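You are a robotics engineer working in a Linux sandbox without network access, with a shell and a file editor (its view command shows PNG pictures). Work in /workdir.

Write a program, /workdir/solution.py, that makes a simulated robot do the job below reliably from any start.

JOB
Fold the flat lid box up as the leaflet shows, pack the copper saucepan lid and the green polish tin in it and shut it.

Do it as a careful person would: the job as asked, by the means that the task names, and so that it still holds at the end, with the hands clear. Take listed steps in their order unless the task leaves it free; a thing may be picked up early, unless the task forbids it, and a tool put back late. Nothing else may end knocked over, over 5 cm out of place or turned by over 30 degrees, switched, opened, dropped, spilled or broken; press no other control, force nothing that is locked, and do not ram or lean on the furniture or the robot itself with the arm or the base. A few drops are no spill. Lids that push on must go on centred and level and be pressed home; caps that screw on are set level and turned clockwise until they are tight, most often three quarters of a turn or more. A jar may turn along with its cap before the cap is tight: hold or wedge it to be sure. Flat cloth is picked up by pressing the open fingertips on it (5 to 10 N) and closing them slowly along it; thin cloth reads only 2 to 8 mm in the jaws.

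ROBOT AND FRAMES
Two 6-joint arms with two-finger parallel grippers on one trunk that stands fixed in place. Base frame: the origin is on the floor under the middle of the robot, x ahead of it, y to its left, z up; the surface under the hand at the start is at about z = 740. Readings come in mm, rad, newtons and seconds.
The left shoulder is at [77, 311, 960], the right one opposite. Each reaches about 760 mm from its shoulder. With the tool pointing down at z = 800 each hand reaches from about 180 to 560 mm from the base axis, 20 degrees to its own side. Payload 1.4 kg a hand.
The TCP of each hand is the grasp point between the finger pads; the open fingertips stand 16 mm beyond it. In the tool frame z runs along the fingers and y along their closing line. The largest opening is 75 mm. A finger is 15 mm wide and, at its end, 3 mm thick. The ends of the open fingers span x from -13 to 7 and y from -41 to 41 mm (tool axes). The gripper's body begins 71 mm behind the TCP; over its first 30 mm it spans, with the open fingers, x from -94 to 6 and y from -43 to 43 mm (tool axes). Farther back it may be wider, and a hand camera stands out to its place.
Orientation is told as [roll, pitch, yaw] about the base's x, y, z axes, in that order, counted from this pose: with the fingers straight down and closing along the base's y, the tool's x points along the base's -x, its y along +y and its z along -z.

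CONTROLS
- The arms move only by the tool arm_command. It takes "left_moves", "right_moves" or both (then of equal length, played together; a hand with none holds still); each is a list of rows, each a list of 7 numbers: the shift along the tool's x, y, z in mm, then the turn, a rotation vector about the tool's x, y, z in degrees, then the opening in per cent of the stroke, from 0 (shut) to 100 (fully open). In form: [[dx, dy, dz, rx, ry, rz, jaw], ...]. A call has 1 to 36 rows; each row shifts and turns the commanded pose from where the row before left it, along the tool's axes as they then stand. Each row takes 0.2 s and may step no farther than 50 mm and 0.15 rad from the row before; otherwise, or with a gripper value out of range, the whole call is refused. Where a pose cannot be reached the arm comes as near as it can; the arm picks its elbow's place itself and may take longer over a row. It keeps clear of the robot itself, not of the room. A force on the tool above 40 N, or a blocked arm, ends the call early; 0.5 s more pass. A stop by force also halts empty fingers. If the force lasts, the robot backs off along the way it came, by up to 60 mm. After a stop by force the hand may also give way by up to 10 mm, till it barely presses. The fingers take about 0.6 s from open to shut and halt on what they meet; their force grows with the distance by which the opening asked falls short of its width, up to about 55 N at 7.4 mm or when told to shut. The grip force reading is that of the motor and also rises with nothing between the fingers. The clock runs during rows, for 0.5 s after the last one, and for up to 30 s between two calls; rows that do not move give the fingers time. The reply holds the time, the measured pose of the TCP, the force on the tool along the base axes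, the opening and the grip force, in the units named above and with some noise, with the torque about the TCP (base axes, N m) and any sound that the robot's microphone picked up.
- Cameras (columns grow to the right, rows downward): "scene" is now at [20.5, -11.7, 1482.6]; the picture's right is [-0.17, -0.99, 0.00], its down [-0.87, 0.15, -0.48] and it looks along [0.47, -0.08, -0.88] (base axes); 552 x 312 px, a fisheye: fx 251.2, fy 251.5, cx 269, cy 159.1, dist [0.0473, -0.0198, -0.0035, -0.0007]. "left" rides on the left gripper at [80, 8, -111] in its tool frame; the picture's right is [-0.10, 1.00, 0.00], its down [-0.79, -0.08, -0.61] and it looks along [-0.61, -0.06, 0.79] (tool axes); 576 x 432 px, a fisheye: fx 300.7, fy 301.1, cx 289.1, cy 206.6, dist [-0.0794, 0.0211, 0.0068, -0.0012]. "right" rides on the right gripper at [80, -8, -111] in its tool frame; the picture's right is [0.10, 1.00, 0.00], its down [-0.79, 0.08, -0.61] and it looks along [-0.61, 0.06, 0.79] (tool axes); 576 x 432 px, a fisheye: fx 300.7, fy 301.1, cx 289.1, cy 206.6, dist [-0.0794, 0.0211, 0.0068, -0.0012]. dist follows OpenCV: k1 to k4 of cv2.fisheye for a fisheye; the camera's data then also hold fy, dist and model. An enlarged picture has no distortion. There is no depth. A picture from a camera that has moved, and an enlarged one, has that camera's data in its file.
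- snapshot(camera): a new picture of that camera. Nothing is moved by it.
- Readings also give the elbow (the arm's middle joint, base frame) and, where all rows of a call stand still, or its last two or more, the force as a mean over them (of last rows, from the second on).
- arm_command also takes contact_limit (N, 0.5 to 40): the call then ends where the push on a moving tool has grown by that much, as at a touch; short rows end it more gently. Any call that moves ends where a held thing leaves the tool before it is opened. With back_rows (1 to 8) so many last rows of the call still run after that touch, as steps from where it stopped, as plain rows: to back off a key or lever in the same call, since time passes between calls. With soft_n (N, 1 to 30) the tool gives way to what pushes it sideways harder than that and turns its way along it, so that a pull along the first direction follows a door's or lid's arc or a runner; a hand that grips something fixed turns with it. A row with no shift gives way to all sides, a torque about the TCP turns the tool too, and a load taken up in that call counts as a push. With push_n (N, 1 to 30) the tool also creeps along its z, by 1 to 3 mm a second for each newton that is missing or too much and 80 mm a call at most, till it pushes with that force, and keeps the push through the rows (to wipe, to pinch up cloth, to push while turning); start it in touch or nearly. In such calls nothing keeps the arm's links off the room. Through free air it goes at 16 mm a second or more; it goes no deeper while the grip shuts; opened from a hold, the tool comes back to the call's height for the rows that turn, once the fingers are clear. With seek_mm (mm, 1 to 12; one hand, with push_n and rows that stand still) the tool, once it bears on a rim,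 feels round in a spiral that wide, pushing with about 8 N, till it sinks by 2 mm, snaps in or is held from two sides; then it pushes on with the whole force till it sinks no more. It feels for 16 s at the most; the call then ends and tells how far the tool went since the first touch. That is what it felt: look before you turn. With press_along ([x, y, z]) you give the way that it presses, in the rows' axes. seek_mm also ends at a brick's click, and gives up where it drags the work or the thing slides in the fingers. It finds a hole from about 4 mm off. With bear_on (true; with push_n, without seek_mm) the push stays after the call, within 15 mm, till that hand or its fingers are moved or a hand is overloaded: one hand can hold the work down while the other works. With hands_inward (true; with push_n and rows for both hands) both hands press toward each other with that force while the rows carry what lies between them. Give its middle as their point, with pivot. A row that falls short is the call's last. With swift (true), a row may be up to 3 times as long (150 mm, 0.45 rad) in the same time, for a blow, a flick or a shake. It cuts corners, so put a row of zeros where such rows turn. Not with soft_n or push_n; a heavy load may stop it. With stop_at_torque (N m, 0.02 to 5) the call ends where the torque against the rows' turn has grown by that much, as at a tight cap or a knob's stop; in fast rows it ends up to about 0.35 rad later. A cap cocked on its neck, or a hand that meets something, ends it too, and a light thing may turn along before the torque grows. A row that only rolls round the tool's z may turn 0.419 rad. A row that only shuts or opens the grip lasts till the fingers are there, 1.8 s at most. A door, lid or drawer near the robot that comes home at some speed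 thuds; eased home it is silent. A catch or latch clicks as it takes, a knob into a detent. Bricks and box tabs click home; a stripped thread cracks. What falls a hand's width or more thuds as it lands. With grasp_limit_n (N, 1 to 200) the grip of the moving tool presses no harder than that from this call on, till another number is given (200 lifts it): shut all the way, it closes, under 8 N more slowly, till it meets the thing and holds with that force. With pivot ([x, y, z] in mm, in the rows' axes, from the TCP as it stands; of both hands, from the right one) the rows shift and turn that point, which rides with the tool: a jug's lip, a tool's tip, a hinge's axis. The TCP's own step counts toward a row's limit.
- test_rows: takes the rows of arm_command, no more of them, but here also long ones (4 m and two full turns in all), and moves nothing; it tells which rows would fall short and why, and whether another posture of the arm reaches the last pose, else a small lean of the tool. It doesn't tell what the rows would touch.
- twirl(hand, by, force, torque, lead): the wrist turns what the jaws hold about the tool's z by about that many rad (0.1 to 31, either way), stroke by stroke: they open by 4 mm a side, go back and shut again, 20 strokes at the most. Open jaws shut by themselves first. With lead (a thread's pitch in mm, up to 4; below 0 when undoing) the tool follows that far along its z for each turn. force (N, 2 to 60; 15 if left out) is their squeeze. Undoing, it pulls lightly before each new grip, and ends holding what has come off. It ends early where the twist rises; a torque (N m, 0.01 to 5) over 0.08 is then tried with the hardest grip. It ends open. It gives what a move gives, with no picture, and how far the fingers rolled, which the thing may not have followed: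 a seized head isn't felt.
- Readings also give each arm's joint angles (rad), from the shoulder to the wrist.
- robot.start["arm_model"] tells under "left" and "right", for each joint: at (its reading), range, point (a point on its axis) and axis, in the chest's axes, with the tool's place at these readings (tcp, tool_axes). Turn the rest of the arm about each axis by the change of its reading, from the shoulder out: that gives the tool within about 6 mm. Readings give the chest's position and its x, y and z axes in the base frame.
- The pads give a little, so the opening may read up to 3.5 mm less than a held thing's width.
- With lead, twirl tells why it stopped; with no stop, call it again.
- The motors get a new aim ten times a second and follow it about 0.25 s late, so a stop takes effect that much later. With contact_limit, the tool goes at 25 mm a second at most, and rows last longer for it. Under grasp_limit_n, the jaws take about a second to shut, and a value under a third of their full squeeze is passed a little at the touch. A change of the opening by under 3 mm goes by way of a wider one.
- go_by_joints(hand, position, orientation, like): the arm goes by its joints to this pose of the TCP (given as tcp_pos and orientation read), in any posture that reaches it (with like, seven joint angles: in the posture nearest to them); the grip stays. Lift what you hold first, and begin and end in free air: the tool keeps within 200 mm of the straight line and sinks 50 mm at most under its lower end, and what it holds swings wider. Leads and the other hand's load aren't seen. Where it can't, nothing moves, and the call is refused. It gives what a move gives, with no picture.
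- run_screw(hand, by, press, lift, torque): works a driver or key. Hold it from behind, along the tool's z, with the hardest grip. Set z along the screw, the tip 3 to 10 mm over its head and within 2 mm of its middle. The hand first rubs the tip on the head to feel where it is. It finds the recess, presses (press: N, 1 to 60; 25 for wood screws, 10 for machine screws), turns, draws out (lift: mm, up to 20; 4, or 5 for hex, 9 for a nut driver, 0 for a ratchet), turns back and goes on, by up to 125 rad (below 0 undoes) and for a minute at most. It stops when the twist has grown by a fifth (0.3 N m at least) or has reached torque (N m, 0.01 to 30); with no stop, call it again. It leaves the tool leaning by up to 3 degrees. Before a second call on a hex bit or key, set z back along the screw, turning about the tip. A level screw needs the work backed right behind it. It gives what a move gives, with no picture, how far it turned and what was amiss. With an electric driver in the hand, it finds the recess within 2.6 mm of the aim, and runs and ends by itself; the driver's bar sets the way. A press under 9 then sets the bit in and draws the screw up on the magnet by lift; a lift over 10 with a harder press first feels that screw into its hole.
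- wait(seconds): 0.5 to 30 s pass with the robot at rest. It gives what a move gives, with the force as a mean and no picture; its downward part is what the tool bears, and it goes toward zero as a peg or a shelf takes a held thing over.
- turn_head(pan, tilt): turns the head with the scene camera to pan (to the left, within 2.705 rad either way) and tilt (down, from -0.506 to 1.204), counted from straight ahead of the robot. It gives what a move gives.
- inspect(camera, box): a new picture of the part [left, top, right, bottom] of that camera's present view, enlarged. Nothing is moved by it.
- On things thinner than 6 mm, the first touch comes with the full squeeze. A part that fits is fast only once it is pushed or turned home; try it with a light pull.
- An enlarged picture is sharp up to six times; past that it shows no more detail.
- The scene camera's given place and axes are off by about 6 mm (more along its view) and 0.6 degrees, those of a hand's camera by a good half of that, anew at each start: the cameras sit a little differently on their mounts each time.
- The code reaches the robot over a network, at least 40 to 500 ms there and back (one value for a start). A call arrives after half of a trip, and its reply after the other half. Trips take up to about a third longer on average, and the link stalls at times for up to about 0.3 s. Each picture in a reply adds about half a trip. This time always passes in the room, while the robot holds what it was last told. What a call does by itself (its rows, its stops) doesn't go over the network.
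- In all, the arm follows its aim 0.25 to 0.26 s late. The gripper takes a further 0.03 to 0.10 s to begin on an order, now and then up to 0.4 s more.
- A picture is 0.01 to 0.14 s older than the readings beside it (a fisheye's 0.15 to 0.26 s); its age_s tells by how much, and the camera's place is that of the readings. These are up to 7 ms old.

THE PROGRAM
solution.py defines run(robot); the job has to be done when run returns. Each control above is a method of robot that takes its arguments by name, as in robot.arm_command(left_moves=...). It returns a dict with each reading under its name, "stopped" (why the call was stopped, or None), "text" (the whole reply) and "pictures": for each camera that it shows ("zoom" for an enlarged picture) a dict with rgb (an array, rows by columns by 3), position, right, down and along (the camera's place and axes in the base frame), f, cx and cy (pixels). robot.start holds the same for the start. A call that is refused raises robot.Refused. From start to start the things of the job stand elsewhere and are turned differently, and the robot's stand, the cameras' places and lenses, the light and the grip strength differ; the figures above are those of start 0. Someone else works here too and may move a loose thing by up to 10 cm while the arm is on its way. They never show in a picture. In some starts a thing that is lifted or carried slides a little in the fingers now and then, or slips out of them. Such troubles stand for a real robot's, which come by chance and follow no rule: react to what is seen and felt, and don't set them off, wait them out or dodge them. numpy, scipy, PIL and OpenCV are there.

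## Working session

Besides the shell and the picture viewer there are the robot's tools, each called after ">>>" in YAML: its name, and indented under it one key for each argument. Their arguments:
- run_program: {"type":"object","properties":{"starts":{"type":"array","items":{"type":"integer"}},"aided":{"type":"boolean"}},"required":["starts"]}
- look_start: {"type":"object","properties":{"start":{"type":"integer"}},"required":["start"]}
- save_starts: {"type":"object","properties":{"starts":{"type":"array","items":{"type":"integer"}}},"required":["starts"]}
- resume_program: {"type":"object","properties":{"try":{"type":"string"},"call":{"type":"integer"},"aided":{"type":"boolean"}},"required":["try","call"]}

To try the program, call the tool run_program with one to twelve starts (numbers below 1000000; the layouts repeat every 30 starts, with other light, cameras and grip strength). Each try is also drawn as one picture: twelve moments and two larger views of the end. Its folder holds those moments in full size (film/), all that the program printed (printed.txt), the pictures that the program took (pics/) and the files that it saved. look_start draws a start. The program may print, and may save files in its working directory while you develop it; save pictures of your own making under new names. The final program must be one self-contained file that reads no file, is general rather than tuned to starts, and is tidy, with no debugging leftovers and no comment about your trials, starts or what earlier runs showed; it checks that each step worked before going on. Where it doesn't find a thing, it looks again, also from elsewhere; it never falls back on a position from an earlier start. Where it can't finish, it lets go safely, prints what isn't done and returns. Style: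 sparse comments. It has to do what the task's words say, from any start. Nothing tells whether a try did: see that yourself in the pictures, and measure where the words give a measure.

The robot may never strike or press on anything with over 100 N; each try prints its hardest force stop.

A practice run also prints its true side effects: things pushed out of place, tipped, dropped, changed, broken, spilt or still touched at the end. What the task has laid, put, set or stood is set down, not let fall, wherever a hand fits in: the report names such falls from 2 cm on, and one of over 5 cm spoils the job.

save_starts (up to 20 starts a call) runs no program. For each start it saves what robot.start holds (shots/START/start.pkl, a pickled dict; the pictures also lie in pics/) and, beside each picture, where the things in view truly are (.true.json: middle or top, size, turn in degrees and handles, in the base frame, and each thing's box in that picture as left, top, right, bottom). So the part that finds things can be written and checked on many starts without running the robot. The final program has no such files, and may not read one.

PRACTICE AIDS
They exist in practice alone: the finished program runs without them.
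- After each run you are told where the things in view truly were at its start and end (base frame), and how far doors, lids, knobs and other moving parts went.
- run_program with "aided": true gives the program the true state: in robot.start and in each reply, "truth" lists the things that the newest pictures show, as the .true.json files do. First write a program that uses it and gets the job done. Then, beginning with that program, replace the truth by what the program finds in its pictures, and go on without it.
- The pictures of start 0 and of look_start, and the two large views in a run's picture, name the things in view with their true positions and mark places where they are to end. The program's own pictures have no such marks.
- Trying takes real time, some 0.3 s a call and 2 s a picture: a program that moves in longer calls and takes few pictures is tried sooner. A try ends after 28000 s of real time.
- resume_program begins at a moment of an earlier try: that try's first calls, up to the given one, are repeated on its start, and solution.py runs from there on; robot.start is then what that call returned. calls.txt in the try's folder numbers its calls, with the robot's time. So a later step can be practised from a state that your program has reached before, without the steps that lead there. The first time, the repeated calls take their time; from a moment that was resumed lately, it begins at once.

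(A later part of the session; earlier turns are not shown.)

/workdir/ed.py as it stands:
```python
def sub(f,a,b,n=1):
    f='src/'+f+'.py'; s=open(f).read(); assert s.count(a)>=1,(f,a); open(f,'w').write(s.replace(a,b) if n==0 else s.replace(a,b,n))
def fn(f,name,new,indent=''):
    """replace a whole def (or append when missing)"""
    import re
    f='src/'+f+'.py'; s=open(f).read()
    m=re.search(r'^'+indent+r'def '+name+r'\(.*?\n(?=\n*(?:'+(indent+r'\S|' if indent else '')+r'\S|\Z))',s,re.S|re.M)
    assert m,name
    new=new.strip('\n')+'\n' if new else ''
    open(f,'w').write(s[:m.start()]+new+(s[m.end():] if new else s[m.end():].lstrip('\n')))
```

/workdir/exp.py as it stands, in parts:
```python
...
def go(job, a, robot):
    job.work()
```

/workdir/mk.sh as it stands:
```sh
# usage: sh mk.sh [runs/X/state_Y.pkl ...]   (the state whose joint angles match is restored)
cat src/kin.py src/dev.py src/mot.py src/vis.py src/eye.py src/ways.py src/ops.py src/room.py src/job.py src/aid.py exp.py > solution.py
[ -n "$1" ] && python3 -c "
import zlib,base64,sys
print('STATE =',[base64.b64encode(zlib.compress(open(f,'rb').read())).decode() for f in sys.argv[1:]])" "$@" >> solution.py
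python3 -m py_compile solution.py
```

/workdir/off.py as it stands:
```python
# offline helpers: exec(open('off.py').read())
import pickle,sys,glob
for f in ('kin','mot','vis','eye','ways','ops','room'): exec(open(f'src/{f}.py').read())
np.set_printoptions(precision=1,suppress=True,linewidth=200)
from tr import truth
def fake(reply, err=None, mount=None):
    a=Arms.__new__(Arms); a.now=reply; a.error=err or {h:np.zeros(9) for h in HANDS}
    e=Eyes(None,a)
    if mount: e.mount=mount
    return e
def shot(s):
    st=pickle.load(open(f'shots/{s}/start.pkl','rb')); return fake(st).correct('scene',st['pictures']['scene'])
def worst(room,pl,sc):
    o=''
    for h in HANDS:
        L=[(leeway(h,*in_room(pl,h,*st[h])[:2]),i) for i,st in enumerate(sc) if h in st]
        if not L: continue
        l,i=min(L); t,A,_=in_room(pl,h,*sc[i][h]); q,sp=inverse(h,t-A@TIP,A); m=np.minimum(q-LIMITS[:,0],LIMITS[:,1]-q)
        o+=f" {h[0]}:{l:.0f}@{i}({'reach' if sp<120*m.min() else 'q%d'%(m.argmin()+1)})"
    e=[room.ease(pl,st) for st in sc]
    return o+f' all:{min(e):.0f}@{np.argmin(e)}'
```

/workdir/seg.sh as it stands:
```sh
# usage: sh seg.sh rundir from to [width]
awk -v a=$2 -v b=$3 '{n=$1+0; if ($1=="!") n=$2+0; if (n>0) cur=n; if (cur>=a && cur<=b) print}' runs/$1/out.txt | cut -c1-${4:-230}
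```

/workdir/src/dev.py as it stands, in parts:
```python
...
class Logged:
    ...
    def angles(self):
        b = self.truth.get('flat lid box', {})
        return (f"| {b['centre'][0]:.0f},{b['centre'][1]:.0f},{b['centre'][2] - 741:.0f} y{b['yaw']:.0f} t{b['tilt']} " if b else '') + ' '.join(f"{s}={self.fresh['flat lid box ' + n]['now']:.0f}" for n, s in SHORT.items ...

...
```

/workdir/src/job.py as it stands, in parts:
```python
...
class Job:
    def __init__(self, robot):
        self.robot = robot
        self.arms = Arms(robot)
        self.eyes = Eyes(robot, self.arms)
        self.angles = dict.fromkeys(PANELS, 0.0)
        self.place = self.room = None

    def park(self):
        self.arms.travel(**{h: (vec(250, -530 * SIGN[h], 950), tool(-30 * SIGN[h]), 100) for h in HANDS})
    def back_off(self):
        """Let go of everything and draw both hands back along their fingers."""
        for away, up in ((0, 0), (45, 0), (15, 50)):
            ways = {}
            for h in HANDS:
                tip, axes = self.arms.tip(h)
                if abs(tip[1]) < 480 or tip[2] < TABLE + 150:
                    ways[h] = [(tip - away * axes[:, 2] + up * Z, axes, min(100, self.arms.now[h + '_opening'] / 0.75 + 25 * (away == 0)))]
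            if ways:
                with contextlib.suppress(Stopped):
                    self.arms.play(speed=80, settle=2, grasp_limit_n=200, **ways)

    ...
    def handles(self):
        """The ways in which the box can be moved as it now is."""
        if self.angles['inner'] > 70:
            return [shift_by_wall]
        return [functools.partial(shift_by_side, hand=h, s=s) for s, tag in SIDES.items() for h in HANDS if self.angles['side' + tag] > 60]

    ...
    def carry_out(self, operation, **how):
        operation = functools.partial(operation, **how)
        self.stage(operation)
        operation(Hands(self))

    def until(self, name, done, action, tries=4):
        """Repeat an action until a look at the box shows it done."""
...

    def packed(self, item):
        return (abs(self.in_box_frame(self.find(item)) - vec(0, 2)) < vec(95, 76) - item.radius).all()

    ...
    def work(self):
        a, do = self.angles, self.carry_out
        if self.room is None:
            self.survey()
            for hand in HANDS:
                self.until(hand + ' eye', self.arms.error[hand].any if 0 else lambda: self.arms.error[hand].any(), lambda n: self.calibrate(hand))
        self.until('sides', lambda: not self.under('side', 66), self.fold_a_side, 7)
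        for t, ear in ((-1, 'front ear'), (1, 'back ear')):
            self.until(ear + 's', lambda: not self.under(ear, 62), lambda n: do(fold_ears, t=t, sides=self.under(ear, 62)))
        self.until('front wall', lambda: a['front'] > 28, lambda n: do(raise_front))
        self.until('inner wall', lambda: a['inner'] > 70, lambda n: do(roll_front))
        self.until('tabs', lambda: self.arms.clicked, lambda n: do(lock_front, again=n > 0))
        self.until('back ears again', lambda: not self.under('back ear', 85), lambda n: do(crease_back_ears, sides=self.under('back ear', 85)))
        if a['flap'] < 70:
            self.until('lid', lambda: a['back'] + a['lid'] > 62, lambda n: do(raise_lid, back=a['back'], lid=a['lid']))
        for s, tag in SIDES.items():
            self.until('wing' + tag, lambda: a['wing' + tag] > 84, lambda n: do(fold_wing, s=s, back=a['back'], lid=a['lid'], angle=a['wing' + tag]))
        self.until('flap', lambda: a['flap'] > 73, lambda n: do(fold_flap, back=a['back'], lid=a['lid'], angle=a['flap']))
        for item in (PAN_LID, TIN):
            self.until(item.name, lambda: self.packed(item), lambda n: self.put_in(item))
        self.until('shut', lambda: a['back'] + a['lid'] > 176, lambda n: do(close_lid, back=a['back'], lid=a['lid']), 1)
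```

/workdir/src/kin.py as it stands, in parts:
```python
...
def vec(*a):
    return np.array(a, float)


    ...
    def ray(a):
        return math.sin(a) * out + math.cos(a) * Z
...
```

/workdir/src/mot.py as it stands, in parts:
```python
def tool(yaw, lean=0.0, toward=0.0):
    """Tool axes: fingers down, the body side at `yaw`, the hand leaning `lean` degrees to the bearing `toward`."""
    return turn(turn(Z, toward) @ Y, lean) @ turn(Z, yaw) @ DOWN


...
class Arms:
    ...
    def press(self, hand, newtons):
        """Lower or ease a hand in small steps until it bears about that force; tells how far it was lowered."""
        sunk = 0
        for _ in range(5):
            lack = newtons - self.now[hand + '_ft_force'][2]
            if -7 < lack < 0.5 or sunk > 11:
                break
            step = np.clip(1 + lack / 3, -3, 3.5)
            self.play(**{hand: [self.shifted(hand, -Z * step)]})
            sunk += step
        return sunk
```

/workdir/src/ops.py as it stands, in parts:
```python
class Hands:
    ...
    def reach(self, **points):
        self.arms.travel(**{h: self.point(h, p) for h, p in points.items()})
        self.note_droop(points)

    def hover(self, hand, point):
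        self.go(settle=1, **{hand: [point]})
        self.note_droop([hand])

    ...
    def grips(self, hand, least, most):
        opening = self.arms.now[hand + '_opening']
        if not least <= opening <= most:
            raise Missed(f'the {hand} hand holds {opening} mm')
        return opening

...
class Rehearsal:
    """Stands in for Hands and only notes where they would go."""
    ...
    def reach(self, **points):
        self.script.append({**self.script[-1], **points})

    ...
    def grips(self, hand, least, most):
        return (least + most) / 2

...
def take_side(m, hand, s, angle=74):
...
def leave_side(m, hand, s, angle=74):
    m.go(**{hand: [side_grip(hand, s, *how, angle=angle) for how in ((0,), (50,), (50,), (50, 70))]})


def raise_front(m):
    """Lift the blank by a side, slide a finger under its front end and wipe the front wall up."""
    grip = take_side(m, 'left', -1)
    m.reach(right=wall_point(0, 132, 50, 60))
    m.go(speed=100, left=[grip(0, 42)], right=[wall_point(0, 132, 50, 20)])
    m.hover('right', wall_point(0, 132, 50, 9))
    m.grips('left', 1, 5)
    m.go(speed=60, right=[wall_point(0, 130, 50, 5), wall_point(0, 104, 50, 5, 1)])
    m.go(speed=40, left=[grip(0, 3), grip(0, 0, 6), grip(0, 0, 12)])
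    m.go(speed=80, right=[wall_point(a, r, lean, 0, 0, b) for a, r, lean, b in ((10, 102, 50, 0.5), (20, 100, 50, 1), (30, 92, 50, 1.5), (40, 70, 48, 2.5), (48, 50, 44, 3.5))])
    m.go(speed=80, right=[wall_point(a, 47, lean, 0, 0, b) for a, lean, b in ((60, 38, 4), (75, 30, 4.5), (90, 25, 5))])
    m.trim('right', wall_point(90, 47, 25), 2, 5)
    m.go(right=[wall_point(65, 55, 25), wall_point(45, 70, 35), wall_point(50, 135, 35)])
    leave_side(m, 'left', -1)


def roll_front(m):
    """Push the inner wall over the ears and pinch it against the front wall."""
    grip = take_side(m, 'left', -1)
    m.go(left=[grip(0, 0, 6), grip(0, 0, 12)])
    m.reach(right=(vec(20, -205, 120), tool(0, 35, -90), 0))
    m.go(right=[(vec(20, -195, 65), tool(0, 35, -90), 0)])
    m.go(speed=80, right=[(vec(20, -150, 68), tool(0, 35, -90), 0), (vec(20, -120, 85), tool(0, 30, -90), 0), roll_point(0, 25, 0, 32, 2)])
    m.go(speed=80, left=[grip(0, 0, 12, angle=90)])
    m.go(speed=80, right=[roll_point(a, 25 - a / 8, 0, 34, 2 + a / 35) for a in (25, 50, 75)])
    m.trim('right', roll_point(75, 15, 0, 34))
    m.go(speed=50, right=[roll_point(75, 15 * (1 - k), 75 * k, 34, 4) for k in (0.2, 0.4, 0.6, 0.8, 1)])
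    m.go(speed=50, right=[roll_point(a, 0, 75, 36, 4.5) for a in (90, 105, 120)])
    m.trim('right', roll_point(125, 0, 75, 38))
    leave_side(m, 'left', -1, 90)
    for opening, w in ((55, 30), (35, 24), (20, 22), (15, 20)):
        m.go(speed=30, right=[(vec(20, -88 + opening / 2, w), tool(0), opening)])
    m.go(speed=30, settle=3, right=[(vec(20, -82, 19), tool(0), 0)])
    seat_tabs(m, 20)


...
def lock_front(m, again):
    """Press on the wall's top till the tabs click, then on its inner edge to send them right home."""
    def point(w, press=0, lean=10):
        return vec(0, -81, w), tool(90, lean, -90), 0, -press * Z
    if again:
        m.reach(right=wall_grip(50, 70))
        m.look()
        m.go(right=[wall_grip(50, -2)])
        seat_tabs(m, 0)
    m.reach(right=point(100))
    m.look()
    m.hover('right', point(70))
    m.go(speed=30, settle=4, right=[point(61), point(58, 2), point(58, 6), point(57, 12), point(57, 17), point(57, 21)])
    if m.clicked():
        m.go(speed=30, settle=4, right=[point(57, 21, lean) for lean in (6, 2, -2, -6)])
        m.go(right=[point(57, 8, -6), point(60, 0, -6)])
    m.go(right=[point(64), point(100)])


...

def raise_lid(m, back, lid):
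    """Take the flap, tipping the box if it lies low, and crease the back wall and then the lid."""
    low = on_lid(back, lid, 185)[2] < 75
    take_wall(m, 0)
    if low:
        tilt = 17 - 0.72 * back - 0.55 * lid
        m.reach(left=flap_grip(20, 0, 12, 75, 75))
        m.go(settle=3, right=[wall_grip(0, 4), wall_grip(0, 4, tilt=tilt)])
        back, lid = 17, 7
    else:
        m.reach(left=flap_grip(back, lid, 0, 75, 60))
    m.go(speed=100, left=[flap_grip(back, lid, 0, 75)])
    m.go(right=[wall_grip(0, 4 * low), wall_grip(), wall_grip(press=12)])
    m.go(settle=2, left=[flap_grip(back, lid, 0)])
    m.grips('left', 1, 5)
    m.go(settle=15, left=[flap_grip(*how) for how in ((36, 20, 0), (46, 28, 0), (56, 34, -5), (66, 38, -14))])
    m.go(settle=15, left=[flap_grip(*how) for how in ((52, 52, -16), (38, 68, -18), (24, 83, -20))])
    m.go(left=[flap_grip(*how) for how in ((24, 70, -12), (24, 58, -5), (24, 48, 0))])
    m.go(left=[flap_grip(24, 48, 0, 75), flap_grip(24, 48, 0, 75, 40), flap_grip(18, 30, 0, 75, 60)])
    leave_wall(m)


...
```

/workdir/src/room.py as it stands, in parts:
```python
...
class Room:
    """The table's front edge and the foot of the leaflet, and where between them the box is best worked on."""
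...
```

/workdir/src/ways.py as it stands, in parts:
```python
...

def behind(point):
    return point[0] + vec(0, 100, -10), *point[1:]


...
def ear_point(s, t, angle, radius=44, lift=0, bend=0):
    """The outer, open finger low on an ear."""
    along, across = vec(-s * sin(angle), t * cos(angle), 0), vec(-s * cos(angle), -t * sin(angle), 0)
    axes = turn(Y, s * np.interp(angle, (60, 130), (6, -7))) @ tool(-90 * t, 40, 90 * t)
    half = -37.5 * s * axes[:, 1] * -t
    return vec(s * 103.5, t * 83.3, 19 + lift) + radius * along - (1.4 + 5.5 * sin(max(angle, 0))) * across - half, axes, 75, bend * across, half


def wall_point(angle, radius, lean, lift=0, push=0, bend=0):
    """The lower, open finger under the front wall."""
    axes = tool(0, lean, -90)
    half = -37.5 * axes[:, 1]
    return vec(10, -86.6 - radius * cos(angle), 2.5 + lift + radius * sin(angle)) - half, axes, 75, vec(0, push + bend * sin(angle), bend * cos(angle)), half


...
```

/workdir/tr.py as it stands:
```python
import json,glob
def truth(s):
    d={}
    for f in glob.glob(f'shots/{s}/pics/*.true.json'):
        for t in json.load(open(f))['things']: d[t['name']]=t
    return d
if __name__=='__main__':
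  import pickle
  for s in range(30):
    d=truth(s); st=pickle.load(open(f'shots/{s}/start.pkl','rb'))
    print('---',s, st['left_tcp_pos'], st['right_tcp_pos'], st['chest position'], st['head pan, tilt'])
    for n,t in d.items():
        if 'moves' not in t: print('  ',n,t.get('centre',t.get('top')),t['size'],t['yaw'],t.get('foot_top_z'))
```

```bash
cd /workdir && sh seg.sh 057_start6 187 221 150 | grep -E "BE|MARK" | head -20; grep MISSED runs/057_start6/out.txt | cut -c1-300; sh seg.sh 057_start6 72 81 150 | tail -8;  echo; sh seg.sh 057_start43 80 90 150 | tail -9; echo; sh seg.sh 057_start50 72 80 150| tail -8; echo;  sh seg.sh 057_start43 330 369 170 | grep -E "BW|LID|MARK" | cut -d'|' -f2 | tr '\n' ';'
```

```text
197 fold_ears l at [-36.3 91.8 12.3] o74.4 g0 err [-6 33 -10] F [-1 11 14]  | S-=88 BE-=96
198 fold_ears l at [-35.2 90.1 12.4] o74.2 g0 err [-13 42 -12] F [-3 16 23] gap49 | BE-=100
199 fold_ears l at [-33.9 88.5 12.7] o74.0 g0 err [-20 52 -14] F [-5 17 29] gap40 | BE-=104
200 fold_ears l at [-40.7 127 91.4] o74.6 g0 err [-10 16 -7] F [1 0 -4]  | S-=79 BE-=58
== MARK back_ears0 call 203 time 373.1 | 376,-100,0 y10 t0 FE-=75
214 fold_ears l at [-38.8 89.6 13.3] o74.5 g0 err [-8 30 -9] F [-2 7 10]  | S-=80 BE-=98
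215 fold_ears l at [-37.4 89.7 12.9] o74.2 g0 err [-15 41 -10] F [-6 13 22] gap49 | 377,-101,0 BE-=101
216 fold_ears l at [-36.2 87.6 13.2] o73.9 g0 err [-21 50 -12] F [-6 15 29] gap40 | BE-=105
217 fold_ears l at [-41.4 129.6 92.5] o74.6 g0 err [-9 18 -6] F [1 -1 -3]  | S-=77 BE-=60
== MARK back_ears1 call 220 time 413.4 | 377,-101,0 y10 t0 FE-=75
MISSED sides right hand out of reach, approached as far as the arm can: row 2 (row 2: the arm would meet the robot's body; short by 6.0 mm and 0.0 rad)
75 fold_side r at [-128.8 -42.1 90.9] o75.0 g0 err [0 -0 0] F [-1 1 3]  |
77 fold_side l at [10.2 24.7 93.8] o0.0 g46 err [0 3 1] F [-4 5 0] gap58 |
78 pin l at [8.2 23.2 5.4] o0.0 g46 err [ 9 -30 26] F [-2 8 24]  | 374,-120,0
79 pin l at [8.1 23.1 5.6] o0.0 g47 err [ 9 -30 25] F [-3 6 23]  |
MISSED sides right hand out of reach, approached as far as the arm can: row 2 (row 2: the arm would meet the robot's body; short by 6.0 mm and 0.0 rad
81 back_off l at [15.1 23.5 5.6] o19.0 g0 err [4 -0 -0] F [-0 5 19] r at [-126.8 -40.6 27.1] o75.0 g0 err [-0 -0 -0] F [1 0 2]  | 371,-121,0 y9

80 leave_side l at [110.3 29.7 92.9] o49.8 g0 err [-1 0 -3] F [-0 0 -4]  | 381,-14,1 t0 S+=80
plan [377.5 -17.   12.5] -> [377.5 -17.   12.5] 17 None
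85 prise r at [-129.6 -46.6 81 ] o74.9 g0 err [-4 -2 0] F [-0 -0 2]  |
87 hover r at [-130.5 -46.7 12.3] o74.9 g0 err [-5 -2 -0] F [-1 -1 3]  |
88 prise r at [-133.5 -48.5 1.1] o74.6 g0 err [10 -4 7] F [1 1 26]  | 381,-14,0
   ! 89 stopped in row 2 (right hand): the force on the tool passed its limit at 40 N (the readings are from after the stop); the commanded pose is no
MISSED sides stopped in row 2 (right hand): the force on the tool passed its limit at 40 N (the readings are from after the stop); the commanded pose 
90 back_off r at [-122.7 -47.1 4.4] o74.2 g0 err [6 1 1] F [2 2 6]  | 380,-14,0 S+=79

74 prise r at [-121.6 -45.1 11 ] o60.5 g10 err [-7 -5 14] F [-4 1 20]  | S-=27
75 prise r at [-129.1 -45.2 5 ] o74.5 g0 err [-7 -1 2] F [2 2 5]  | 491,38,0 S-=9
76 prise r at [-134.1 -47.2 -0.6] o74.5 g0 err [10 -5 14] F [-3 2 28]  | 492,39,0
77 prise r at [-133 -46.9 0.1] o74.5 g0 err [11 -4 12] F [-5 2 27]  |
78 prise r at [-132.8 -46.2 1.3] o74.5 g0 err [12 -4 12] F [0 1 23]  |
   ! 79 stopped in row 5 (right hand): the force on the tool passed its limit at 40 N (the readings are from after the stop); the commanded pose is no
MISSED sides stopped in row 5 (right hand): the force on the tool passed its limit at 40 N (the readings are from after the stop); the commanded pose 
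80 back_off r at [-126.3 -43.5 4.7] o74.9 g0 err [4 0 0] F [-1 0 5]  | 494,39,0 y21 S-=10

 433,-50,25 y8 t16 BW=-2; BW=32; 431,-44,1 y9 t0 BE+=97 BW=9 LID=8; BW=13 LID=12; 432,-45,0 y8 BW=51 LID=53 FL=-12; BW=11 LID=92 FL=-13; BW=18 LID=54; BW=14 LID=43; 432,-45,0 y8 t0 BW=14 LID=43; 433,-47,1 WT=82 IW=99 LID=42; 433,-48,1 LID=43; 432,-47,3 t2 IW=98 BW=45 LID=61 FL=-14; 432,-47,0 t0 IW=99 BW=16 LID=88; 432,-47,1 IW=98 BW=19 LID=53; BW=16 LID=45; 432,-47,0 y8 t0 FE-=90 BW=16 LID=45; 433,-48,1 LID=44; BW=15; 432,-45,3 t2 WT=83 BW=47 LID=60 FL=-14; 432,-45,0 t0 WT=82 BW=18 LID=87 FL=-15; 433,-45,1 WT=83 LID=55; LID=46; 433,-45,0 WT=82 IW=97 BW=17; 433,-45,0 y8 t0 BW=17 LID=46;
```

```bash
cd /workdir && python3 - <<'E'
from ed import *
fn('ways','roll_point','''
def roll_point(front, curl, lean, opening=0, off=0, bend=0):
    """The finger nearer the box on the inner wall, which is turned over by `curl`."""
    axes, across = tool(0, lean, -90), ray(90 - front - curl)
    half = opening / 2 * axes[:, 1]
    touch = vec(20, -86.6, 1.5) + 55.1 * ray(180 - front) + 6.7 * ray(180 - front - 0.7 * curl) + 39 * ray(180 - front - curl)
    return touch - (1.4 + off) * across - half, axes, opening, bend * across, half
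''')
fn('ops','roll_front','''
def roll_front(m, front, curl):
    """Push the inner wall over the ears and pinch it against the front wall."""
    def upright(tilt):
        return min(90, tilt + 90 - min(curl, 110))

    def point(tilt, opening=0, off=0):
        lean = np.interp(tilt, (-45, 0, 75), (35, 25, 15)) * (1 - opening / 75)
        return roll_point(upright(tilt), tilt + 90 - upright(tilt), lean, opening, off, np.interp(tilt - first, (0, 45, 130), (0, 2, 4.5)))

    def pinch(opening, w, push=0, roll=0):
        return vec(20, -87 + min(opening, 42) - opening / 2, w), tool(0, roll, 90), opening, vec(0, -push, -3)

    first = front + curl - 90
    tilts = np.linspace(first, max(first, 75), 7)
    grip = take_side(m, 'left', -1)
    m.go(left=[grip(0, 0, 6), grip(0, 0, 12)])
    m.reach(right=drawn_back(point(first, off=30), 70))
    m.hover('right', point(first, off=30))
    m.go(speed=80, right=[point(t) for t in tilts], left=[grip(0, 0, 12, angle=np.interp(upright(t), (75, 90), (74, 90))) for t in tilts])
    m.go(speed=50, right=[point(tilts[-1], opening) for opening in (15, 30, 45, 60, 75)])
    m.go(speed=50, right=[point(t, 75) for t in np.linspace(tilts[-1], 125, 5)])
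    m.go(speed=60, settle=2, grasp_limit_n=18, right=[pinch(*how) for how in ((62, 32, 3), (52, 31, 3), (43, 29, 2), (38, 25, 1), (33, 21), (28, 18), (23, 15), (19, 14))])
    m.grips('right', 12, 27)
    for roll in (0, 8, -6, 8, -8):
        m.go(speed=30, settle=4, grasp_limit_n=200, right=[(vec(20, -81, 15), tool(0, roll, 90), 0, -3 * Z)])
        if m.grips('right', 6, 27) < 12:
            break
    m.go(right=[(vec(20, -83, 16), tool(0), 0, -5 * Z)])
    leave_side(m, 'left', -1, 90)
    seat_tabs(m, 20, 17)
''')
fn('ops','seat_tabs','''
def seat_tabs(m, u, w):
    """Pinch the double wall, so that its tabs stand over their slots, and roll the hand to drag them in."""
    m.go(grasp_limit_n=32, settle=4, right=[(vec(u, -83, w), tool(0), 0)])
    m.grips('right', 7, 12)
    m.go(speed=30, settle=6, right=[(vec(u, -83, w), tool(0), 0, -8 * Z)]
         + [(vec(u, -83 - 0.3 * r, w - r / 6), tool(0, r, 90), 0, -15 * Z) for r in range(0, 28, 3)])
    m.go(grasp_limit_n=200, right=[(vec(u, -86, 20), tool(0, 20, 90), 45), (vec(u, -75, 28), tool(0), 75), (vec(u, -75, 100), tool(0), 75)])
''')
sub('ops','seat_tabs(m, 0)','seat_tabs(m, 0, 22)')
sub('ways','''def behind(point):''','''def drawn_back(point, by):
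    return point[0] - by * point[1][:, 2], *point[1:3]


def behind(point):''')
sub('ways',"t * 83.3, 19 + lift)","t * 83.3, np.interp(angle, (40, 100), (20, 26)) + lift)")
sub('ops',"def raise_front(m):","def raise_front(m, curl):")
sub('ops',"""    grip = take_side(m, 'left', -1)
    m.reach(right=wall_point(0, 132, 50, 60))""","""    grip, under = take_side(m, 'left', -1), 104 if curl < 20 else 47
    m.reach(right=wall_point(0, 132, 50, 60))""")
sub('ops',"wall_point(0, 104, 50, 5, 1)","wall_point(0, under, 50, 5, 1)")
sub('ops',"[wall_point(a, r, lean, 0, 0, b) for a, r, lean, b in","[wall_point(a, min(r, under), lean, 0, 0, b) for a, r, lean, b in")
sub('ops',"def raise_lid(m, back, lid):","def raise_lid(m, back, lid, more):")
sub('ops',"(24, 83, -20))])","(24, 88 + more, -20 - more))])")
sub('job',"do(raise_lid, back=a['back'], lid=a['lid'])","do(raise_lid, back=a['back'], lid=a['lid'], more=min(6 * n, 12))")
sub('job',"""lambda: a['front'] > 28, lambda n: do(raise_front))
        self.until('inner wall', lambda: a['inner'] > 70, lambda n: do(roll_front))
        self.until('tabs', lambda: self.arms.clicked, lambda n: do(lock_front, again=n > 0))""","""lambda: self.wall_stands() and self.pressed and self.arms.clicked, self.build_front, 10)""")
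sub('job',"""    def packed(self, item):""","""    def wall_stands(self):
        return self.angles['front'] > 75 and self.angles['top'] + self.angles['inner'] > 150

    def build_front(self, attempt):
        front, curl = self.angles['front'], self.angles['top'] + self.angles['inner']
        if self.wall_stands():
            self.carry_out(lock_front, again=self.pressed)
            self.pressed = True
        else:
            self.pressed = self.arms.clicked = False
            self.carry_out(*(raise_front,) if front < 22 else (functools.partial(roll_front, front=front),), curl=curl)

    def packed(self, item):""")
sub('job',"if self.angles['inner'] > 70:","if self.wall_stands():")
sub('job',"        self.place = self.room = None\n","        self.place = self.room = None\n        self.pressed = False\n")
sub('job',"self.fold_a_side, 7)","self.fold_a_side, 12)")
sub('job',"25 * (away == 0)","55 * (away == 0)")
sub('mot',"if -7 < lack","if -5 < lack")
E
sh mk.sh runs/057_start48/state_front_wall0.pkl runs/054_start13/state_inner_wall0.pkl
cat > t.py <<'E'
exec(open('off.py').read())
room=Room(shot(21))
pls=[vec(*p) for p in ((410,-10,0),(412,-126,2),(449,-100,-14),(425,-10,11),(420,-48,-28))]
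for op in (functools.partial(roll_front,front=42,curl=3),functools.partial(roll_front,front=51,curl=105),functools.partial(raise_lid,back=0,lid=0,more=0),functools.partial(raise_lid,back=14,lid=43,more=12)):
    sc=Rehearsal(op).script
    for pl in pls: print(op.func.__name__,pl,worst(room,pl,sc),len(sc))
E
python3 t.py
```

```text
roll_front [410. -10.   0.]  l:72@1(q3) r:15@54(reach) all:15@54 58
roll_front [ 412. -126.    2.]  l:126@1(q3) r:23@6(q4) all:19@5 58
roll_front [ 449. -100.  -14.]  l:108@42(q4) r:33@54(reach) all:33@54 58
roll_front [425. -10.  11.]  l:85@5(q3) r:0@54(reach) all:0@54 58
roll_front [420. -48. -28.]  l:77@11(q6) r:32@54(q4) all:32@54 58
roll_front [410. -10.   0.]  l:72@1(q3) r:15@54(reach) all:15@54 58
roll_front [ 412. -126.    2.]  l:126@1(q3) r:37@6(q4) all:19@5 58
roll_front [ 449. -100.  -14.]  l:108@42(q4) r:33@54(reach) all:33@54 58
roll_front [425. -10.  11.]  l:85@5(q3) r:0@54(reach) all:0@54 58
roll_front [420. -48. -28.]  l:77@39(q6) r:32@54(q4) all:32@54 58
raise_lid [410. -10.   0.]  l:37@15(q4) r:55@0(q4) all:37@15 29
raise_lid [ 412. -126.    2.]  l:-24@15(reach) r:66@0(q4) all:-24@15 29
raise_lid [ 449. -100.  -14.]  l:-42@15(reach) r:61@0(q4) all:-42@15 29
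raise_lid [425. -10.  11.]  l:31@15(q4) r:41@0(q4) all:31@15 29
raise_lid [420. -48. -28.]  l:-107@4(reach) r:71@0(q4) all:-107@4 29
raise_lid [410. -10.   0.]  l:37@13(q4) r:55@0(q4) all:-35@16 27
raise_lid [ 412. -126.    2.]  l:-24@13(reach) r:66@0(q4) all:-37@16 27
raise_lid [ 449. -100.  -14.]  l:-42@13(reach) r:61@0(q4) all:-42@13 27
raise_lid [425. -10.  11.]  l:31@13(q4) r:41@0(q4) all:-34@16 27
raise_lid [420. -48. -28.]  l:-51@22(reach) r:71@0(q4) all:-51@22 27
```

```bash
cd /workdir && python3 - <<'E'
from ed import *
sub('ops',"def raise_lid(m, back, lid, more):","def raise_lid(m, back, lid):")
sub('ops',"(24, 88 + more, -20 - more))])","(23, 90, -22))])")
sub('job',", more=min(6 * n, 12))",")")
E
sed -i 's/,more=[0-9]*//g' t.py; python3 t.py | grep -E "raise_lid \[4(10|25)"; sh mk.sh runs/057_start48/state_front_wall0.pkl runs/054_start13/state_inner_wall0.pkl
cat > exp.py <<'E'


Job.observe, Job.packed = _true_observe, _true_packed


def go(job, a, robot):
    job.pressed = False
    job.until('front wall', lambda: job.wall_stands() and job.pressed and job.arms.clicked, job.build_front, 3)
E
sh mk.sh runs/057_start48/state_front_wall0.pkl runs/054_start13/state_inner_wall0.pkl
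```

```text
raise_lid [410. -10.   0.]  l:37@15(q4) r:55@0(q4) all:37@15 29
raise_lid [425. -10.  11.]  l:31@15(q4) r:41@0(q4) all:31@15 29
raise_lid [410. -10.   0.]  l:37@13(q4) r:55@0(q4) all:37@13 27
raise_lid [425. -10.  11.]  l:31@13(q4) r:41@0(q4) all:31@13 27
```

>>> resume_program:
  try: "057_start48"
  call: 200
  aided: true

```text
start 48: the program ran to its end; ended at 599 s after 89 calls; force stops 0; side effects: none; picture: runs/058_start48/film.png
truly, at the start (base frame, mm): flat lid box middle [479.0, 108.0, 741.0], turned 6.0 degrees; copper saucepan lid middle [607.0, 599.0, 755.0], turned -127.0 degrees; flat lid box inside top [479.0, 110.0, 743.0], turned 6.0 degrees; green polish tin middle [436.0, -167.0, 749.0], turned 66.0 degrees; flat lid box left front ear middle [362.0, -17.0, 741.0], turned to -0.0 degrees (shut 90.0, open 0.0); flat lid box left side middle [351.0, 95.0, 741.0], turned to 0.0 degrees (shut 90.0, open 0.0); flat lid box front wall middle [491.0, -6.0, 741.0], turned to -0.0 degrees (shut 90.0, open 0.0); flat lid box wall top middle [494.0, -36.0, 741.0], turned to -0.0 degrees (shut 90.0, open 0.0); flat lid box inner wall middle [497.0, -67.0, 741.0], turned to -0.0 degrees (shut 90.0, open 0.0); flat lid box left back ear middle [339.0, 207.0, 741.0], turned to 0.0 degrees (shut 90.0, open 0.0); flat lid box left lid wing middle [338.0, 321.0, 741.0], turned to 0.0 degrees (shut 90.0, open 0.0); flat lid box lid flap middle [445.0, 434.0, 741.0], turned to 0.0 degrees (shut 90.0, open 0.0); flat lid box back wall middle [467.0, 222.0, 741.0], turned to -0.0 degrees (shut 90.0, open 0.0); flat lid box right front ear middle [619.0, 10.0, 741.0], turned to -0.0 degrees (shut 90.0, open 0.0);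 flat lid box lid middle [456.0, 330.0, 741.0], turned to 0.0 degrees (shut 90.0, open 0.0); flat lid box right side middle [608.0, 122.0, 741.0], turned to 0.0 degrees (shut 90.0, open 0.0)
truly, at the end (base frame, mm): flat lid box middle [432.0, -36.0, 742.0], turned -28.0 degrees; copper saucepan lid middle [607.0, 599.0, 755.0], turned -127.0 degrees; flat lid box inside top [433.0, -35.0, 743.0], turned -28.0 degrees; green polish tin middle [461.0, -447.0, 749.0], turned 65.0 degrees; flat lid box left lid wing middle [432.0, 219.0, 742.0], turned to 0.7 degrees (shut 90.0, open 0.0); flat lid box inner wall middle [368.0, -159.0, 807.0], turned to 33.3 degrees (shut 90.0, open 0.0); flat lid box wall top middle [371.0, -154.0, 778.0], turned to 12.0 degrees (shut 90.0, open 0.0)
truly, parts that move: flat lid box left front ear turns from 90 (shut) to 0 (open) degrees: -0 at the start, -0.2 to 133.9 on the way, 76.6 at the end; flat lid box left side turns from 90 (shut) to 0 (open) degrees: 0 at the start, 0 to 133.7 on the way, 76.6 at the end; flat lid box front wall turns from 90 (shut) to 0 (open) degrees: -0 at the start, -0 to 90.5 on the way, 37.4 at the end; flat lid box wall top turns from 90 (shut) to 0 (open) degrees: -0 at the start, -0 to 20.7 on the way, 12 at the end; flat lid box inner wall turns from 90 (shut) to 0 (open) degrees: -0 at the start, -0 to 66.6 on the way, 33.3 at the end; flat lid box left back ear turns from 90 (shut) to 0 (open) degrees: 0 at the start, 0 to 134.4 on the way, 76.2 at the end; flat lid box left lid wing turns from 90 (shut) to 0 (open) degrees: 0 at the start, 0 to 0.8 on the way, 0.7 at the end; flat lid box lid flap turns from 90 (shut) to 0 (open) degrees: 0 at the start, 0 to 0 on the way, 0 at the end
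```

>>> resume_program:
  try: "054_start13"
  call: 254
  aided: true

```text
start 13: the program ran to its end; ended at 620 s after 73 calls; force stops 1, the hardest at 41 N; side effects: none; picture: runs/059_start13/film.png
truly, at the start (base frame, mm): flat lid box middle [326.0, -13.0, 741.0], turned 14.0 degrees; copper saucepan lid middle [329.0, 412.0, 755.0], turned 5.0 degrees; flat lid box inside top [325.0, -12.0, 743.0], turned 14.0 degrees; green polish tin middle [259.0, -358.0, 749.0], turned 58.0 degrees; flat lid box front wall middle [353.0, -124.0, 741.0], turned to -0.0 degrees (shut 90.0, open 0.0); flat lid box wall top middle [361.0, -154.0, 741.0], turned to -0.0 degrees (shut 90.0, open 0.0); flat lid box inner wall middle [368.0, -184.0, 741.0], turned to -0.0 degrees (shut 90.0, open 0.0); flat lid box left front ear middle [228.0, -154.0, 741.0], turned to -0.0 degrees (shut 90.0, open 0.0); flat lid box left side middle [200.0, -45.0, 741.0], turned to 0.0 degrees (shut 90.0, open 0.0); flat lid box back wall middle [298.0, 97.0, 741.0], turned to -0.0 degrees (shut 90.0, open 0.0); flat lid box right front ear middle [478.0, -92.0, 741.0], turned to -0.0 degrees (shut 90.0, open 0.0); flat lid box left back ear middle [173.0, 65.0, 741.0], turned to 0.0 degrees (shut 90.0, open 0.0); flat lid box right side middle [451.0, 18.0, 741.0], turned to 0.0 degrees (shut 90.0, open 0.0); flat lid box lid middle [272.0, 203.0, 741.0], turned to -0.0 degrees (shut 90.0, open 0.0); flat lid box left lid wing middle [156.0, 178.0, 741.0], turned to 0.0 degrees (shut 90.0, open 0.0); flat lid box right back ear middle [424.0, 127.0, 741.0], turned to 0.0 degrees (shut 90.0, open 0.0)
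truly, at the end (base frame, mm): flat lid box middle [429.0, -27.0, 741.0], turned 9.0 degrees; copper saucepan lid middle [335.0, 481.0, 755.0], turned 5.0 degrees; flat lid box inside top [429.0, -26.0, 743.0], turned 9.0 degrees; green polish tin middle [259.0, -358.0, 749.0], turned 58.0 degrees; flat lid box lid flap middle [380.0, 297.0, 742.0], turned to 0.7 degrees (shut 90.0, open 0.0); flat lid box left lid wing middle [278.0, 179.0, 742.0], turned to 0.5 degrees (shut 90.0, open 0.0); flat lid box lid middle [395.0, 193.0, 742.0], turned to -0.2 degrees (shut 90.0, open 0.0); flat lid box left front ear middle [361.0, -119.0, 776.0], turned to 95.1 degrees (shut 90.0, open 0.0); flat lid box wall top middle [448.0, -148.0, 787.0], turned to 54.7 degrees (shut 90.0, open 0.0)
truly, parts that move: flat lid box front wall turns from 90 (shut) to 0 (open) degrees: -0 at the start, -0 to 91.2 on the way, 49.1 at the end; flat lid box wall top turns from 90 (shut) to 0 (open) degrees: -0 at the start, -0 to 97.4 on the way, 54.7 at the end; flat lid box inner wall turns from 90 (shut) to 0 (open) degrees: -0 at the start, -0 to 92.4 on the way, 51.7 at the end; flat lid box left front ear turns from 90 (shut) to 0 (open) degrees: -0 at the start, -3.1 to 163.3 on the way, 95.1 at the end; flat lid box left side turns from 90 (shut) to 0 (open) degrees: 0 at the start, 0 to 136.1 on the way, 72.8 at the end; flat lid box back wall turns from 90 (shut) to 0 (open) degrees: -0 at the start, -0.7 to 0.7 on the way, 0.1 at the end; flat lid box right front ear turns from 90 (shut) to 0 (open) degrees: -0 at the start, -8.9 to 161.2 on the way, 94.2 at the end; flat lid box left back ear turns from 90 (shut) to 0 (open) degrees: 0 at the start, -3.1 to 131.9 on the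 way, 73.7 at the end
```

```bash
cd /workdir; for r in 058 059; do grep -v -E "take_side|leave_side|shift_by" runs/$r*/out.txt | sed -E 's/ l at .* r at/ r at/' | cut -c1-170; done
```

```text
>> front wall 0
plan [432.   40.1 -17.8] -> [420. -48. -28.] 18 ['right', 1]
204 pick r at [145.1 -387.5 74 ] o73.3 g0 err [-0 1 -0] F [-8 -2 0]  | 439,37,0 y-18 t0 S+=76 FE-=76 FE+=78 BE-=77 FW=41
polish tin [ 452.3 -373.8] [ 447.5 -375.6] [453.0, -377.0, 749.0]
206 pick r at [139.1 -390.6 26 ] o73.3 g0 err [1 1 -0] F [-0 0 2]  |
207 pick r at [137.8 -392.3 4.1] o45.9 g50 err [-0 0 0] F [-1 -1 2]  |
grip 45.9 [ 443.6 -375.5  744.1] [-1.1, -1.0, 1.5]
208 set_aside r at [166.8 -454.6 4.1] o45.9 g50 err [-0 0 0] F [1 -0 2]  |
209 set_aside r at [166.3 -455.2 70.9] o68.1 g0 err [-1 -0 -3] F [-3 0 -2]  |
plan [420.  -43.9 -27.8] -> [420.  -43.9 -27.8] 18 None
224 roll_front l at [-108.7 31.7 22.9] o2.2 g50 err [18 -10 14] F [-0 0 16]  |
225 roll_front r at [ 19.7 -223.1 102.9] o0.0 g37 err [0 -1 -1] F [-4 0 1]  |
226 hover r at [ 18.5 -182.4 46.7] o0.0 g37 err [-1 -0 -0] F [0 0 4]  |
227 roll_front r at [19.8 -47.9 72.1] o0.0 g37 err [-1 -3 3] F [-2 -5 8]  | 427,-47,0 S-=90 S+=78 FE-=90 FE+=94 FW=90 WT=21 IW=56
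228 roll_front r at [20.5 -85.8 69.6] o75.1 g0 err [-1 -5 0] F [-4 -7 1]  | S+=79 FE-=87 FE+=78 FW=46 WT=16 IW=41
229 roll_front r at [20.7 -97.2 33 ] o74.7 g0 err [1 1 1] F [-1 -0 2]  | FE-=86 FW=42 WT=13 IW=34
230 roll_front r at [ 15.8 -112.6 15.1] o43.7 g4 err [-3 -32 3] F [8 -3 6]  | 428,-46,0 y-27 S+=77 FW=38 WT=20 IW=48
MISSED front wall the right hand holds 43.7 mm
231 back_off r at [ 18.8 -126.6 14.5] o75.1 g0 err [2 2 -1] F [0 0 0]  | 436,-32,1 y-28 S-=77 FE-=77 FE+=77 FW=35 WT=12 IW=34
232 back_off r at [ 19.7 -121.2 56.2] o75.1 g0 err [1 -0 -3] F [2 3 -2]  |
233 back_off r at [ 21 -119.5 118.3] o75.1 g0 err [1 -0 -3] F [-1 -1 -2]  |
== MARK front_wall0 call 235 time 486.9 | 436,-32,1 y-28 t0 WT=12 IW=34
>> front wall 1
plan [429.  -28.9 -27.8] -> [420. -48. -28.] 18 ['right', 1]
plan [421.  -43.9 -27.8] -> [421.  -43.9 -27.8] 18 None
251 roll_front l at [-108.6 32.2 22.8] o2.2 g50 err [19 -10 14] F [-4 0 16]  | 428,-49,0 S-=73
252 roll_front r at [ 20.1 -202.9 134.8] o0.0 g35 err [1 -2 -1] F [1 -0 2]  |
253 hover r at [ 19.6 -169.5 75.3] o0.0 g34 err [1 -0 1] F [-0 -1 2]  |
254 roll_front r at [19.5 -46.9 72.4] o0.0 g34 err [-0 -4 3] F [-1 -7 8]  | S-=89 S+=77 FE-=90 FE+=91 FW=90 WT=11 IW=66
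255 roll_front r at [20.2 -83.4 68.6] o75.1 g0 err [0 -4 -1] F [-0 0 1]  | S+=78 FE-=87 FE+=78 FW=50 WT=15 IW=38
256 roll_front r at [19.4 -97.7 31.5] o74.7 g0 err [0 -1 0] F [0 1 1]  | FE-=86 FW=44 WT=13 IW=34
257 roll_front r at [ 17 -111.4 13.8] o46.6 g5 err [-2 -33 3] F [3 -6 8]  | 429,-48,0 S+=77 FE-=85 FW=37 WT=20 IW=48
MISSED front wall the right hand holds 46.6 mm
258 back_off r at [ 18.3 -128.1 12.5] o74.7 g0 err [1 -1 -1] F [2 3 -1]  | 436,-34,1 S-=77 FE-=77 FE+=77 FW=35 WT=12 IW=33
259 back_off r at [ 18.8 -124.8 54.1] o74.7 g0 err [1 -2 -3] F [1 0 -2]  | FW=37
260 back_off r at [ 19.5 -124.7 116.1] o74.7 g0 err [1 -2 -3] F [-0 0 -2]  |
== MARK front_wall1 call 262 time 542.3 | 436,-34,1 y-28 t0 WT=12 IW=33
>> front wall 2
plan [429.  -30.9 -27.8] -> [420. -48. -28.] 18 ['right', 1]
plan [420.  -45.9 -27.8] -> [420.  -45.9 -27.8] 18 None
278 roll_front l at [-108.2 32 23.4] o2.2 g50 err [18 -10 14] F [-6 -1 17]  | 426,-50,0
279 roll_front r at [ 20.7 -202.8 135.6] o0.0 g37 err [0 -3 -2] F [4 1 0]  |
280 hover r at [ 20.6 -169.1 75.3] o0.0 g37 err [0 -1 -1] F [-1 -1 2]  |
281 roll_front r at [20.5 -46.9 73.2] o0.0 g37 err [0 -3 2] F [-3 -7 7]  | 427,-50,0 S-=89 S+=77 FE-=90 FE+=90 FW=89 IW=67
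282 roll_front r at [22.1 -82.5 71.2] o74.7 g0 err [1 -3 0] F [-4 -6 0]  | 426,-50,0 S-=90 S+=78 FE-=87 FE+=78 FW=51 WT=14 IW=37
283 roll_front r at [21.2 -97.1 33.3] o74.7 g0 err [1 -0 0] F [-1 0 1]  | FE-=86 FW=45 WT=13 IW=34
284 roll_front r at [ 19.6 -110.5 15.8] o46.2 g4 err [-2 -31 3] F [3 -6 5]  | 427,-48,0 S+=77 FW=39 WT=19 IW=48
MISSED front wall the right hand holds 46.2 mm
285 back_off r at [ 22.3 -123.6 14.8] o75.1 g0 err [2 -0 -1] F [-2 -1 0]  | 432,-36,1 S-=77 FE-=77 FE+=77 FW=37 WT=12 IW=33
286 back_off r at [ 23.2 -118.4 56.9] o75.1 g0 err [1 -0 -3] F [0 -1 -2]  |
287 back_off r at [ 24.5 -116.7 119.2] o75.1 g0 err [1 -0 -3] F [3 2 -3]  |
== MARK front_wall2 call 289 time 598.1 | 432,-36,1 y-28 t0 WT=12 IW=33
<run_path>.Unfinished: front wall
 [258, 1524, 1422]
289 crash r at [ 75.4 -522.1 208.2] o75.1 g0 err [-1 -1 -2] F [-1 1 -2]  |
== MARK end call 289 time 598.1 | 432,-36,1 y-28 t0 WT=12 IW=33
real time 152.6266508102417 calls 289
>> front wall 0
plan [429.9 -31.5  10.8] -> [430. -48.   8.] 18 ['left', -1]
plan [432.9 -45.5   8.8] -> [432.9 -45.5   8.8] 15 None
271 roll_front l at [-108.9 31.2 22.6] o2.2 g53 err [14 -21 17] F [-5 7 18]  | 434,-29,0
272 roll_front r at [ 18 -114.5 162.1] o0.0 g40 err [-0 -2 1] F [1 -0 0]  | 435,-30,0
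273 hover r at [19.2 -95.1 95.4] o0.0 g41 err [1 -2 1] F [-3 -1 1]  |
274 roll_front r at [18.8 -69.4 69.5] o0.0 g40 err [1 2 5] F [-5 -2 6]  | S+=79 FE-=96 FE+=86 FW=62 WT=51 IW=50
275 roll_front r at [19.6 -97.8 69.6] o75.0 g0 err [1 10 6] F [-5 0 6]  | FE-=100 FE+=87 FW=65 WT=50 IW=51
276 roll_front r at [15.1 -78.4 53.2] o75.0 g0 err [-3 11 20] F [4 -2 28]  | S-=78 S+=81 FE-=125 FE+=107 FW=81 WT=38 IW=61
   ! 277 stopped in row 6 (right hand): the force on the tool passed its limit at 41 N (the readings are from after the stop); the commanded pose is now the measured one
MISSED front wall stopped in row 6 (right hand): the force on the tool passed its limit at 41 N (the readings are from after the stop); the commanded pose is now the meas
278 back_off r at [17.6 -80.7 55.5] o74.8 g0 err [-4 1 -4] F [3 -2 9]  | 428,-15,0 S-=88 S+=82 FE-=145 FE+=97 BE+=76 FW=91 WT=40 IW=57
279 back_off r at [15.7 -84 86.2] o74.8 g0 err [-4 1 -14] F [1 -0 -2]  | 427,-13,0 S-=79 S+=80 FE-=82 FE+=80 FW=52 WT=48 IW=52
280 back_off r at [13.4 -82.7 140.1] o74.8 g0 err [-3 2 -11] F [-6 -2 -1]  |
== MARK front_wall0 call 282 time 533.5 | 427,-13,0 y9 t0 
>> front wall 1
plan [426.9 -29.5   8.8] -> [420. -32.   8.] 18 ['left', -1]
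plan [422.9 -29.5   7.8] -> [422.9 -29.5   7.8] 14 None
298 roll_front l at [-108.7 35.8 21.6] o2.2 g53 err [15 -18 13] F [-2 -2 14]  | 425,-15,0
299 roll_front r at [ 16 -114.3 152.6] o0.0 g41 err [-2 1 -11] F [-10 -2 -2]  |
300 hover r at [15 -95.1 95.6] o0.0 g41 err [-3 0 -9] F [3 1 1]  |
301 roll_front r at [15 -65.3 68.7] o0.0 g41 err [-3 0 -7] F [-1 -2 6]  | S-=74 S+=79 FE-=104 FE+=91 FW=65 WT=51 IW=51
302 roll_front r at [ 15.4 -101.3 65.6] o74.8 g0 err [-3 2 -10] F [-5 -2 1]  | S+=80 FE-=78 FE+=77 FW=46 WT=52 IW=52
303 roll_front r at [12.2 -95.4 34.3] o74.8 g1 err [-6 -6 -8] F [2 -1 3]  | S-=73 FE+=76 FW=27 WT=57
304 roll_front r at [10.5 -88.1 12 ] o44.7 g2 err [-8 -12 -8] F [-7 -6 4]  | FE-=88 FE+=89 WT=91 IW=83
MISSED front wall the right hand holds 44.7 mm
305 back_off r at [ 9.5 -71.1 6.4] o74.8 g0 err [-3 3 -6] F [-4 -2 8]  | 425,-29,0 S-=71 S+=79 FE-=81 FE+=76 WT=90 IW=92
306 back_off r at [ 6.7 -67.9 38.2] o74.8 g0 err [-4 0 -13] F [0 0 -3]  | 425,-29,1 S-=70 S+=70 FE-=86 FE+=86 FW=12 WT=86 IW=88
307 back_off r at [ 4.1 -65.1 90.3] o74.8 g0 err [-3 2 -13] F [4 1 -2]  |
== MARK front_wall1 call 309 time 585.2 | 425,-29,1 y8 t0 FE-=86 WT=86
>> front wall 2
plan [424.9 -45.5   7.8] -> [424.9 -45.5   7.8] 18 None
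315 raise_front r at [ 3.7 -193 83.3] o74.8 g0 err [-3 0 -8] F [-7 3 2]  |
316 raise_front r at [ 9.8 -193.9 49.6] o74.8 g0 err [-4 0 -7] F [-1 1 2]  | 425,-29,22 y7 t9 S-=64 S+=64 FE+=87 FW=13 WT=85 IW=86
317 hover r at [ 9.4 -194.1 38.2] o74.8 g0 err [-4 0 -8] F [-0 1 2]  |
318 raise_front r at [ 6.3 -107.3 33.1] o74.8 g0 err [-5 -0 -12] F [7 -2 -4]  |
319 raise_front l at [-109.8 33.3 23.1] o2.2 g53 err [15 -18 15] F [-2 3 18]  | 427,-30,0 t0 S-=73 S+=66 FE-=90 FE+=86 FW=14 WT=87 IW=89
320 raise_front r at [ 4.7 -88.8 61.2] o75.0 g0 err [-3 -7 -18] F [8 -5 -3]  | 427,-29,2 y8 t1 S-=74 S+=67 FE-=128 FE+=124 FW=47 WT=84
321 raise_front r at [ 3.7 -50.3 62.7] o75.0 g1 err [-0 -12 -16] F [-5 -4 -0]  | 429,-27,2 y9 FE-=163 FE+=161 FW=91 WT=79 IW=86
322 raise_front r at [ 3.6 -50.9 64.8] o75.0 g0 err [-2 -9 -17] F [-3 -3 -1]  | 429,-27,4 t2 S-=75
323 raise_front r at [ 3.8 -52.2 67.4] o75.0 g0 err [-3 -7 -15] F [-5 -3 -1]  | FW=90
324 raise_front r at [ 0.7 -142.6 121.4] o74.8 g0 err [-3 2 -13] F [3 -0 -2]  | 429,-27,0 t0 S-=73 FE-=95 FE+=94 FW=49 WT=55 IW=52
== MARK front_wall2 call 327 time 619.5 | 429,-27,0 y9 t0 FE-=95 WT=55
<run_path>.Unfinished: front wall
 [258, 1524, 1422]
327 crash r at [-250.3 -450 208.6] o74.8 g0 err [1 4 -1] F [2 -3 2]  |
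== MARK end call 327 time 619.5 | 429,-27,0 y9 t0 FE-=95 WT=55
real time 115.27011346817017 calls 327
```

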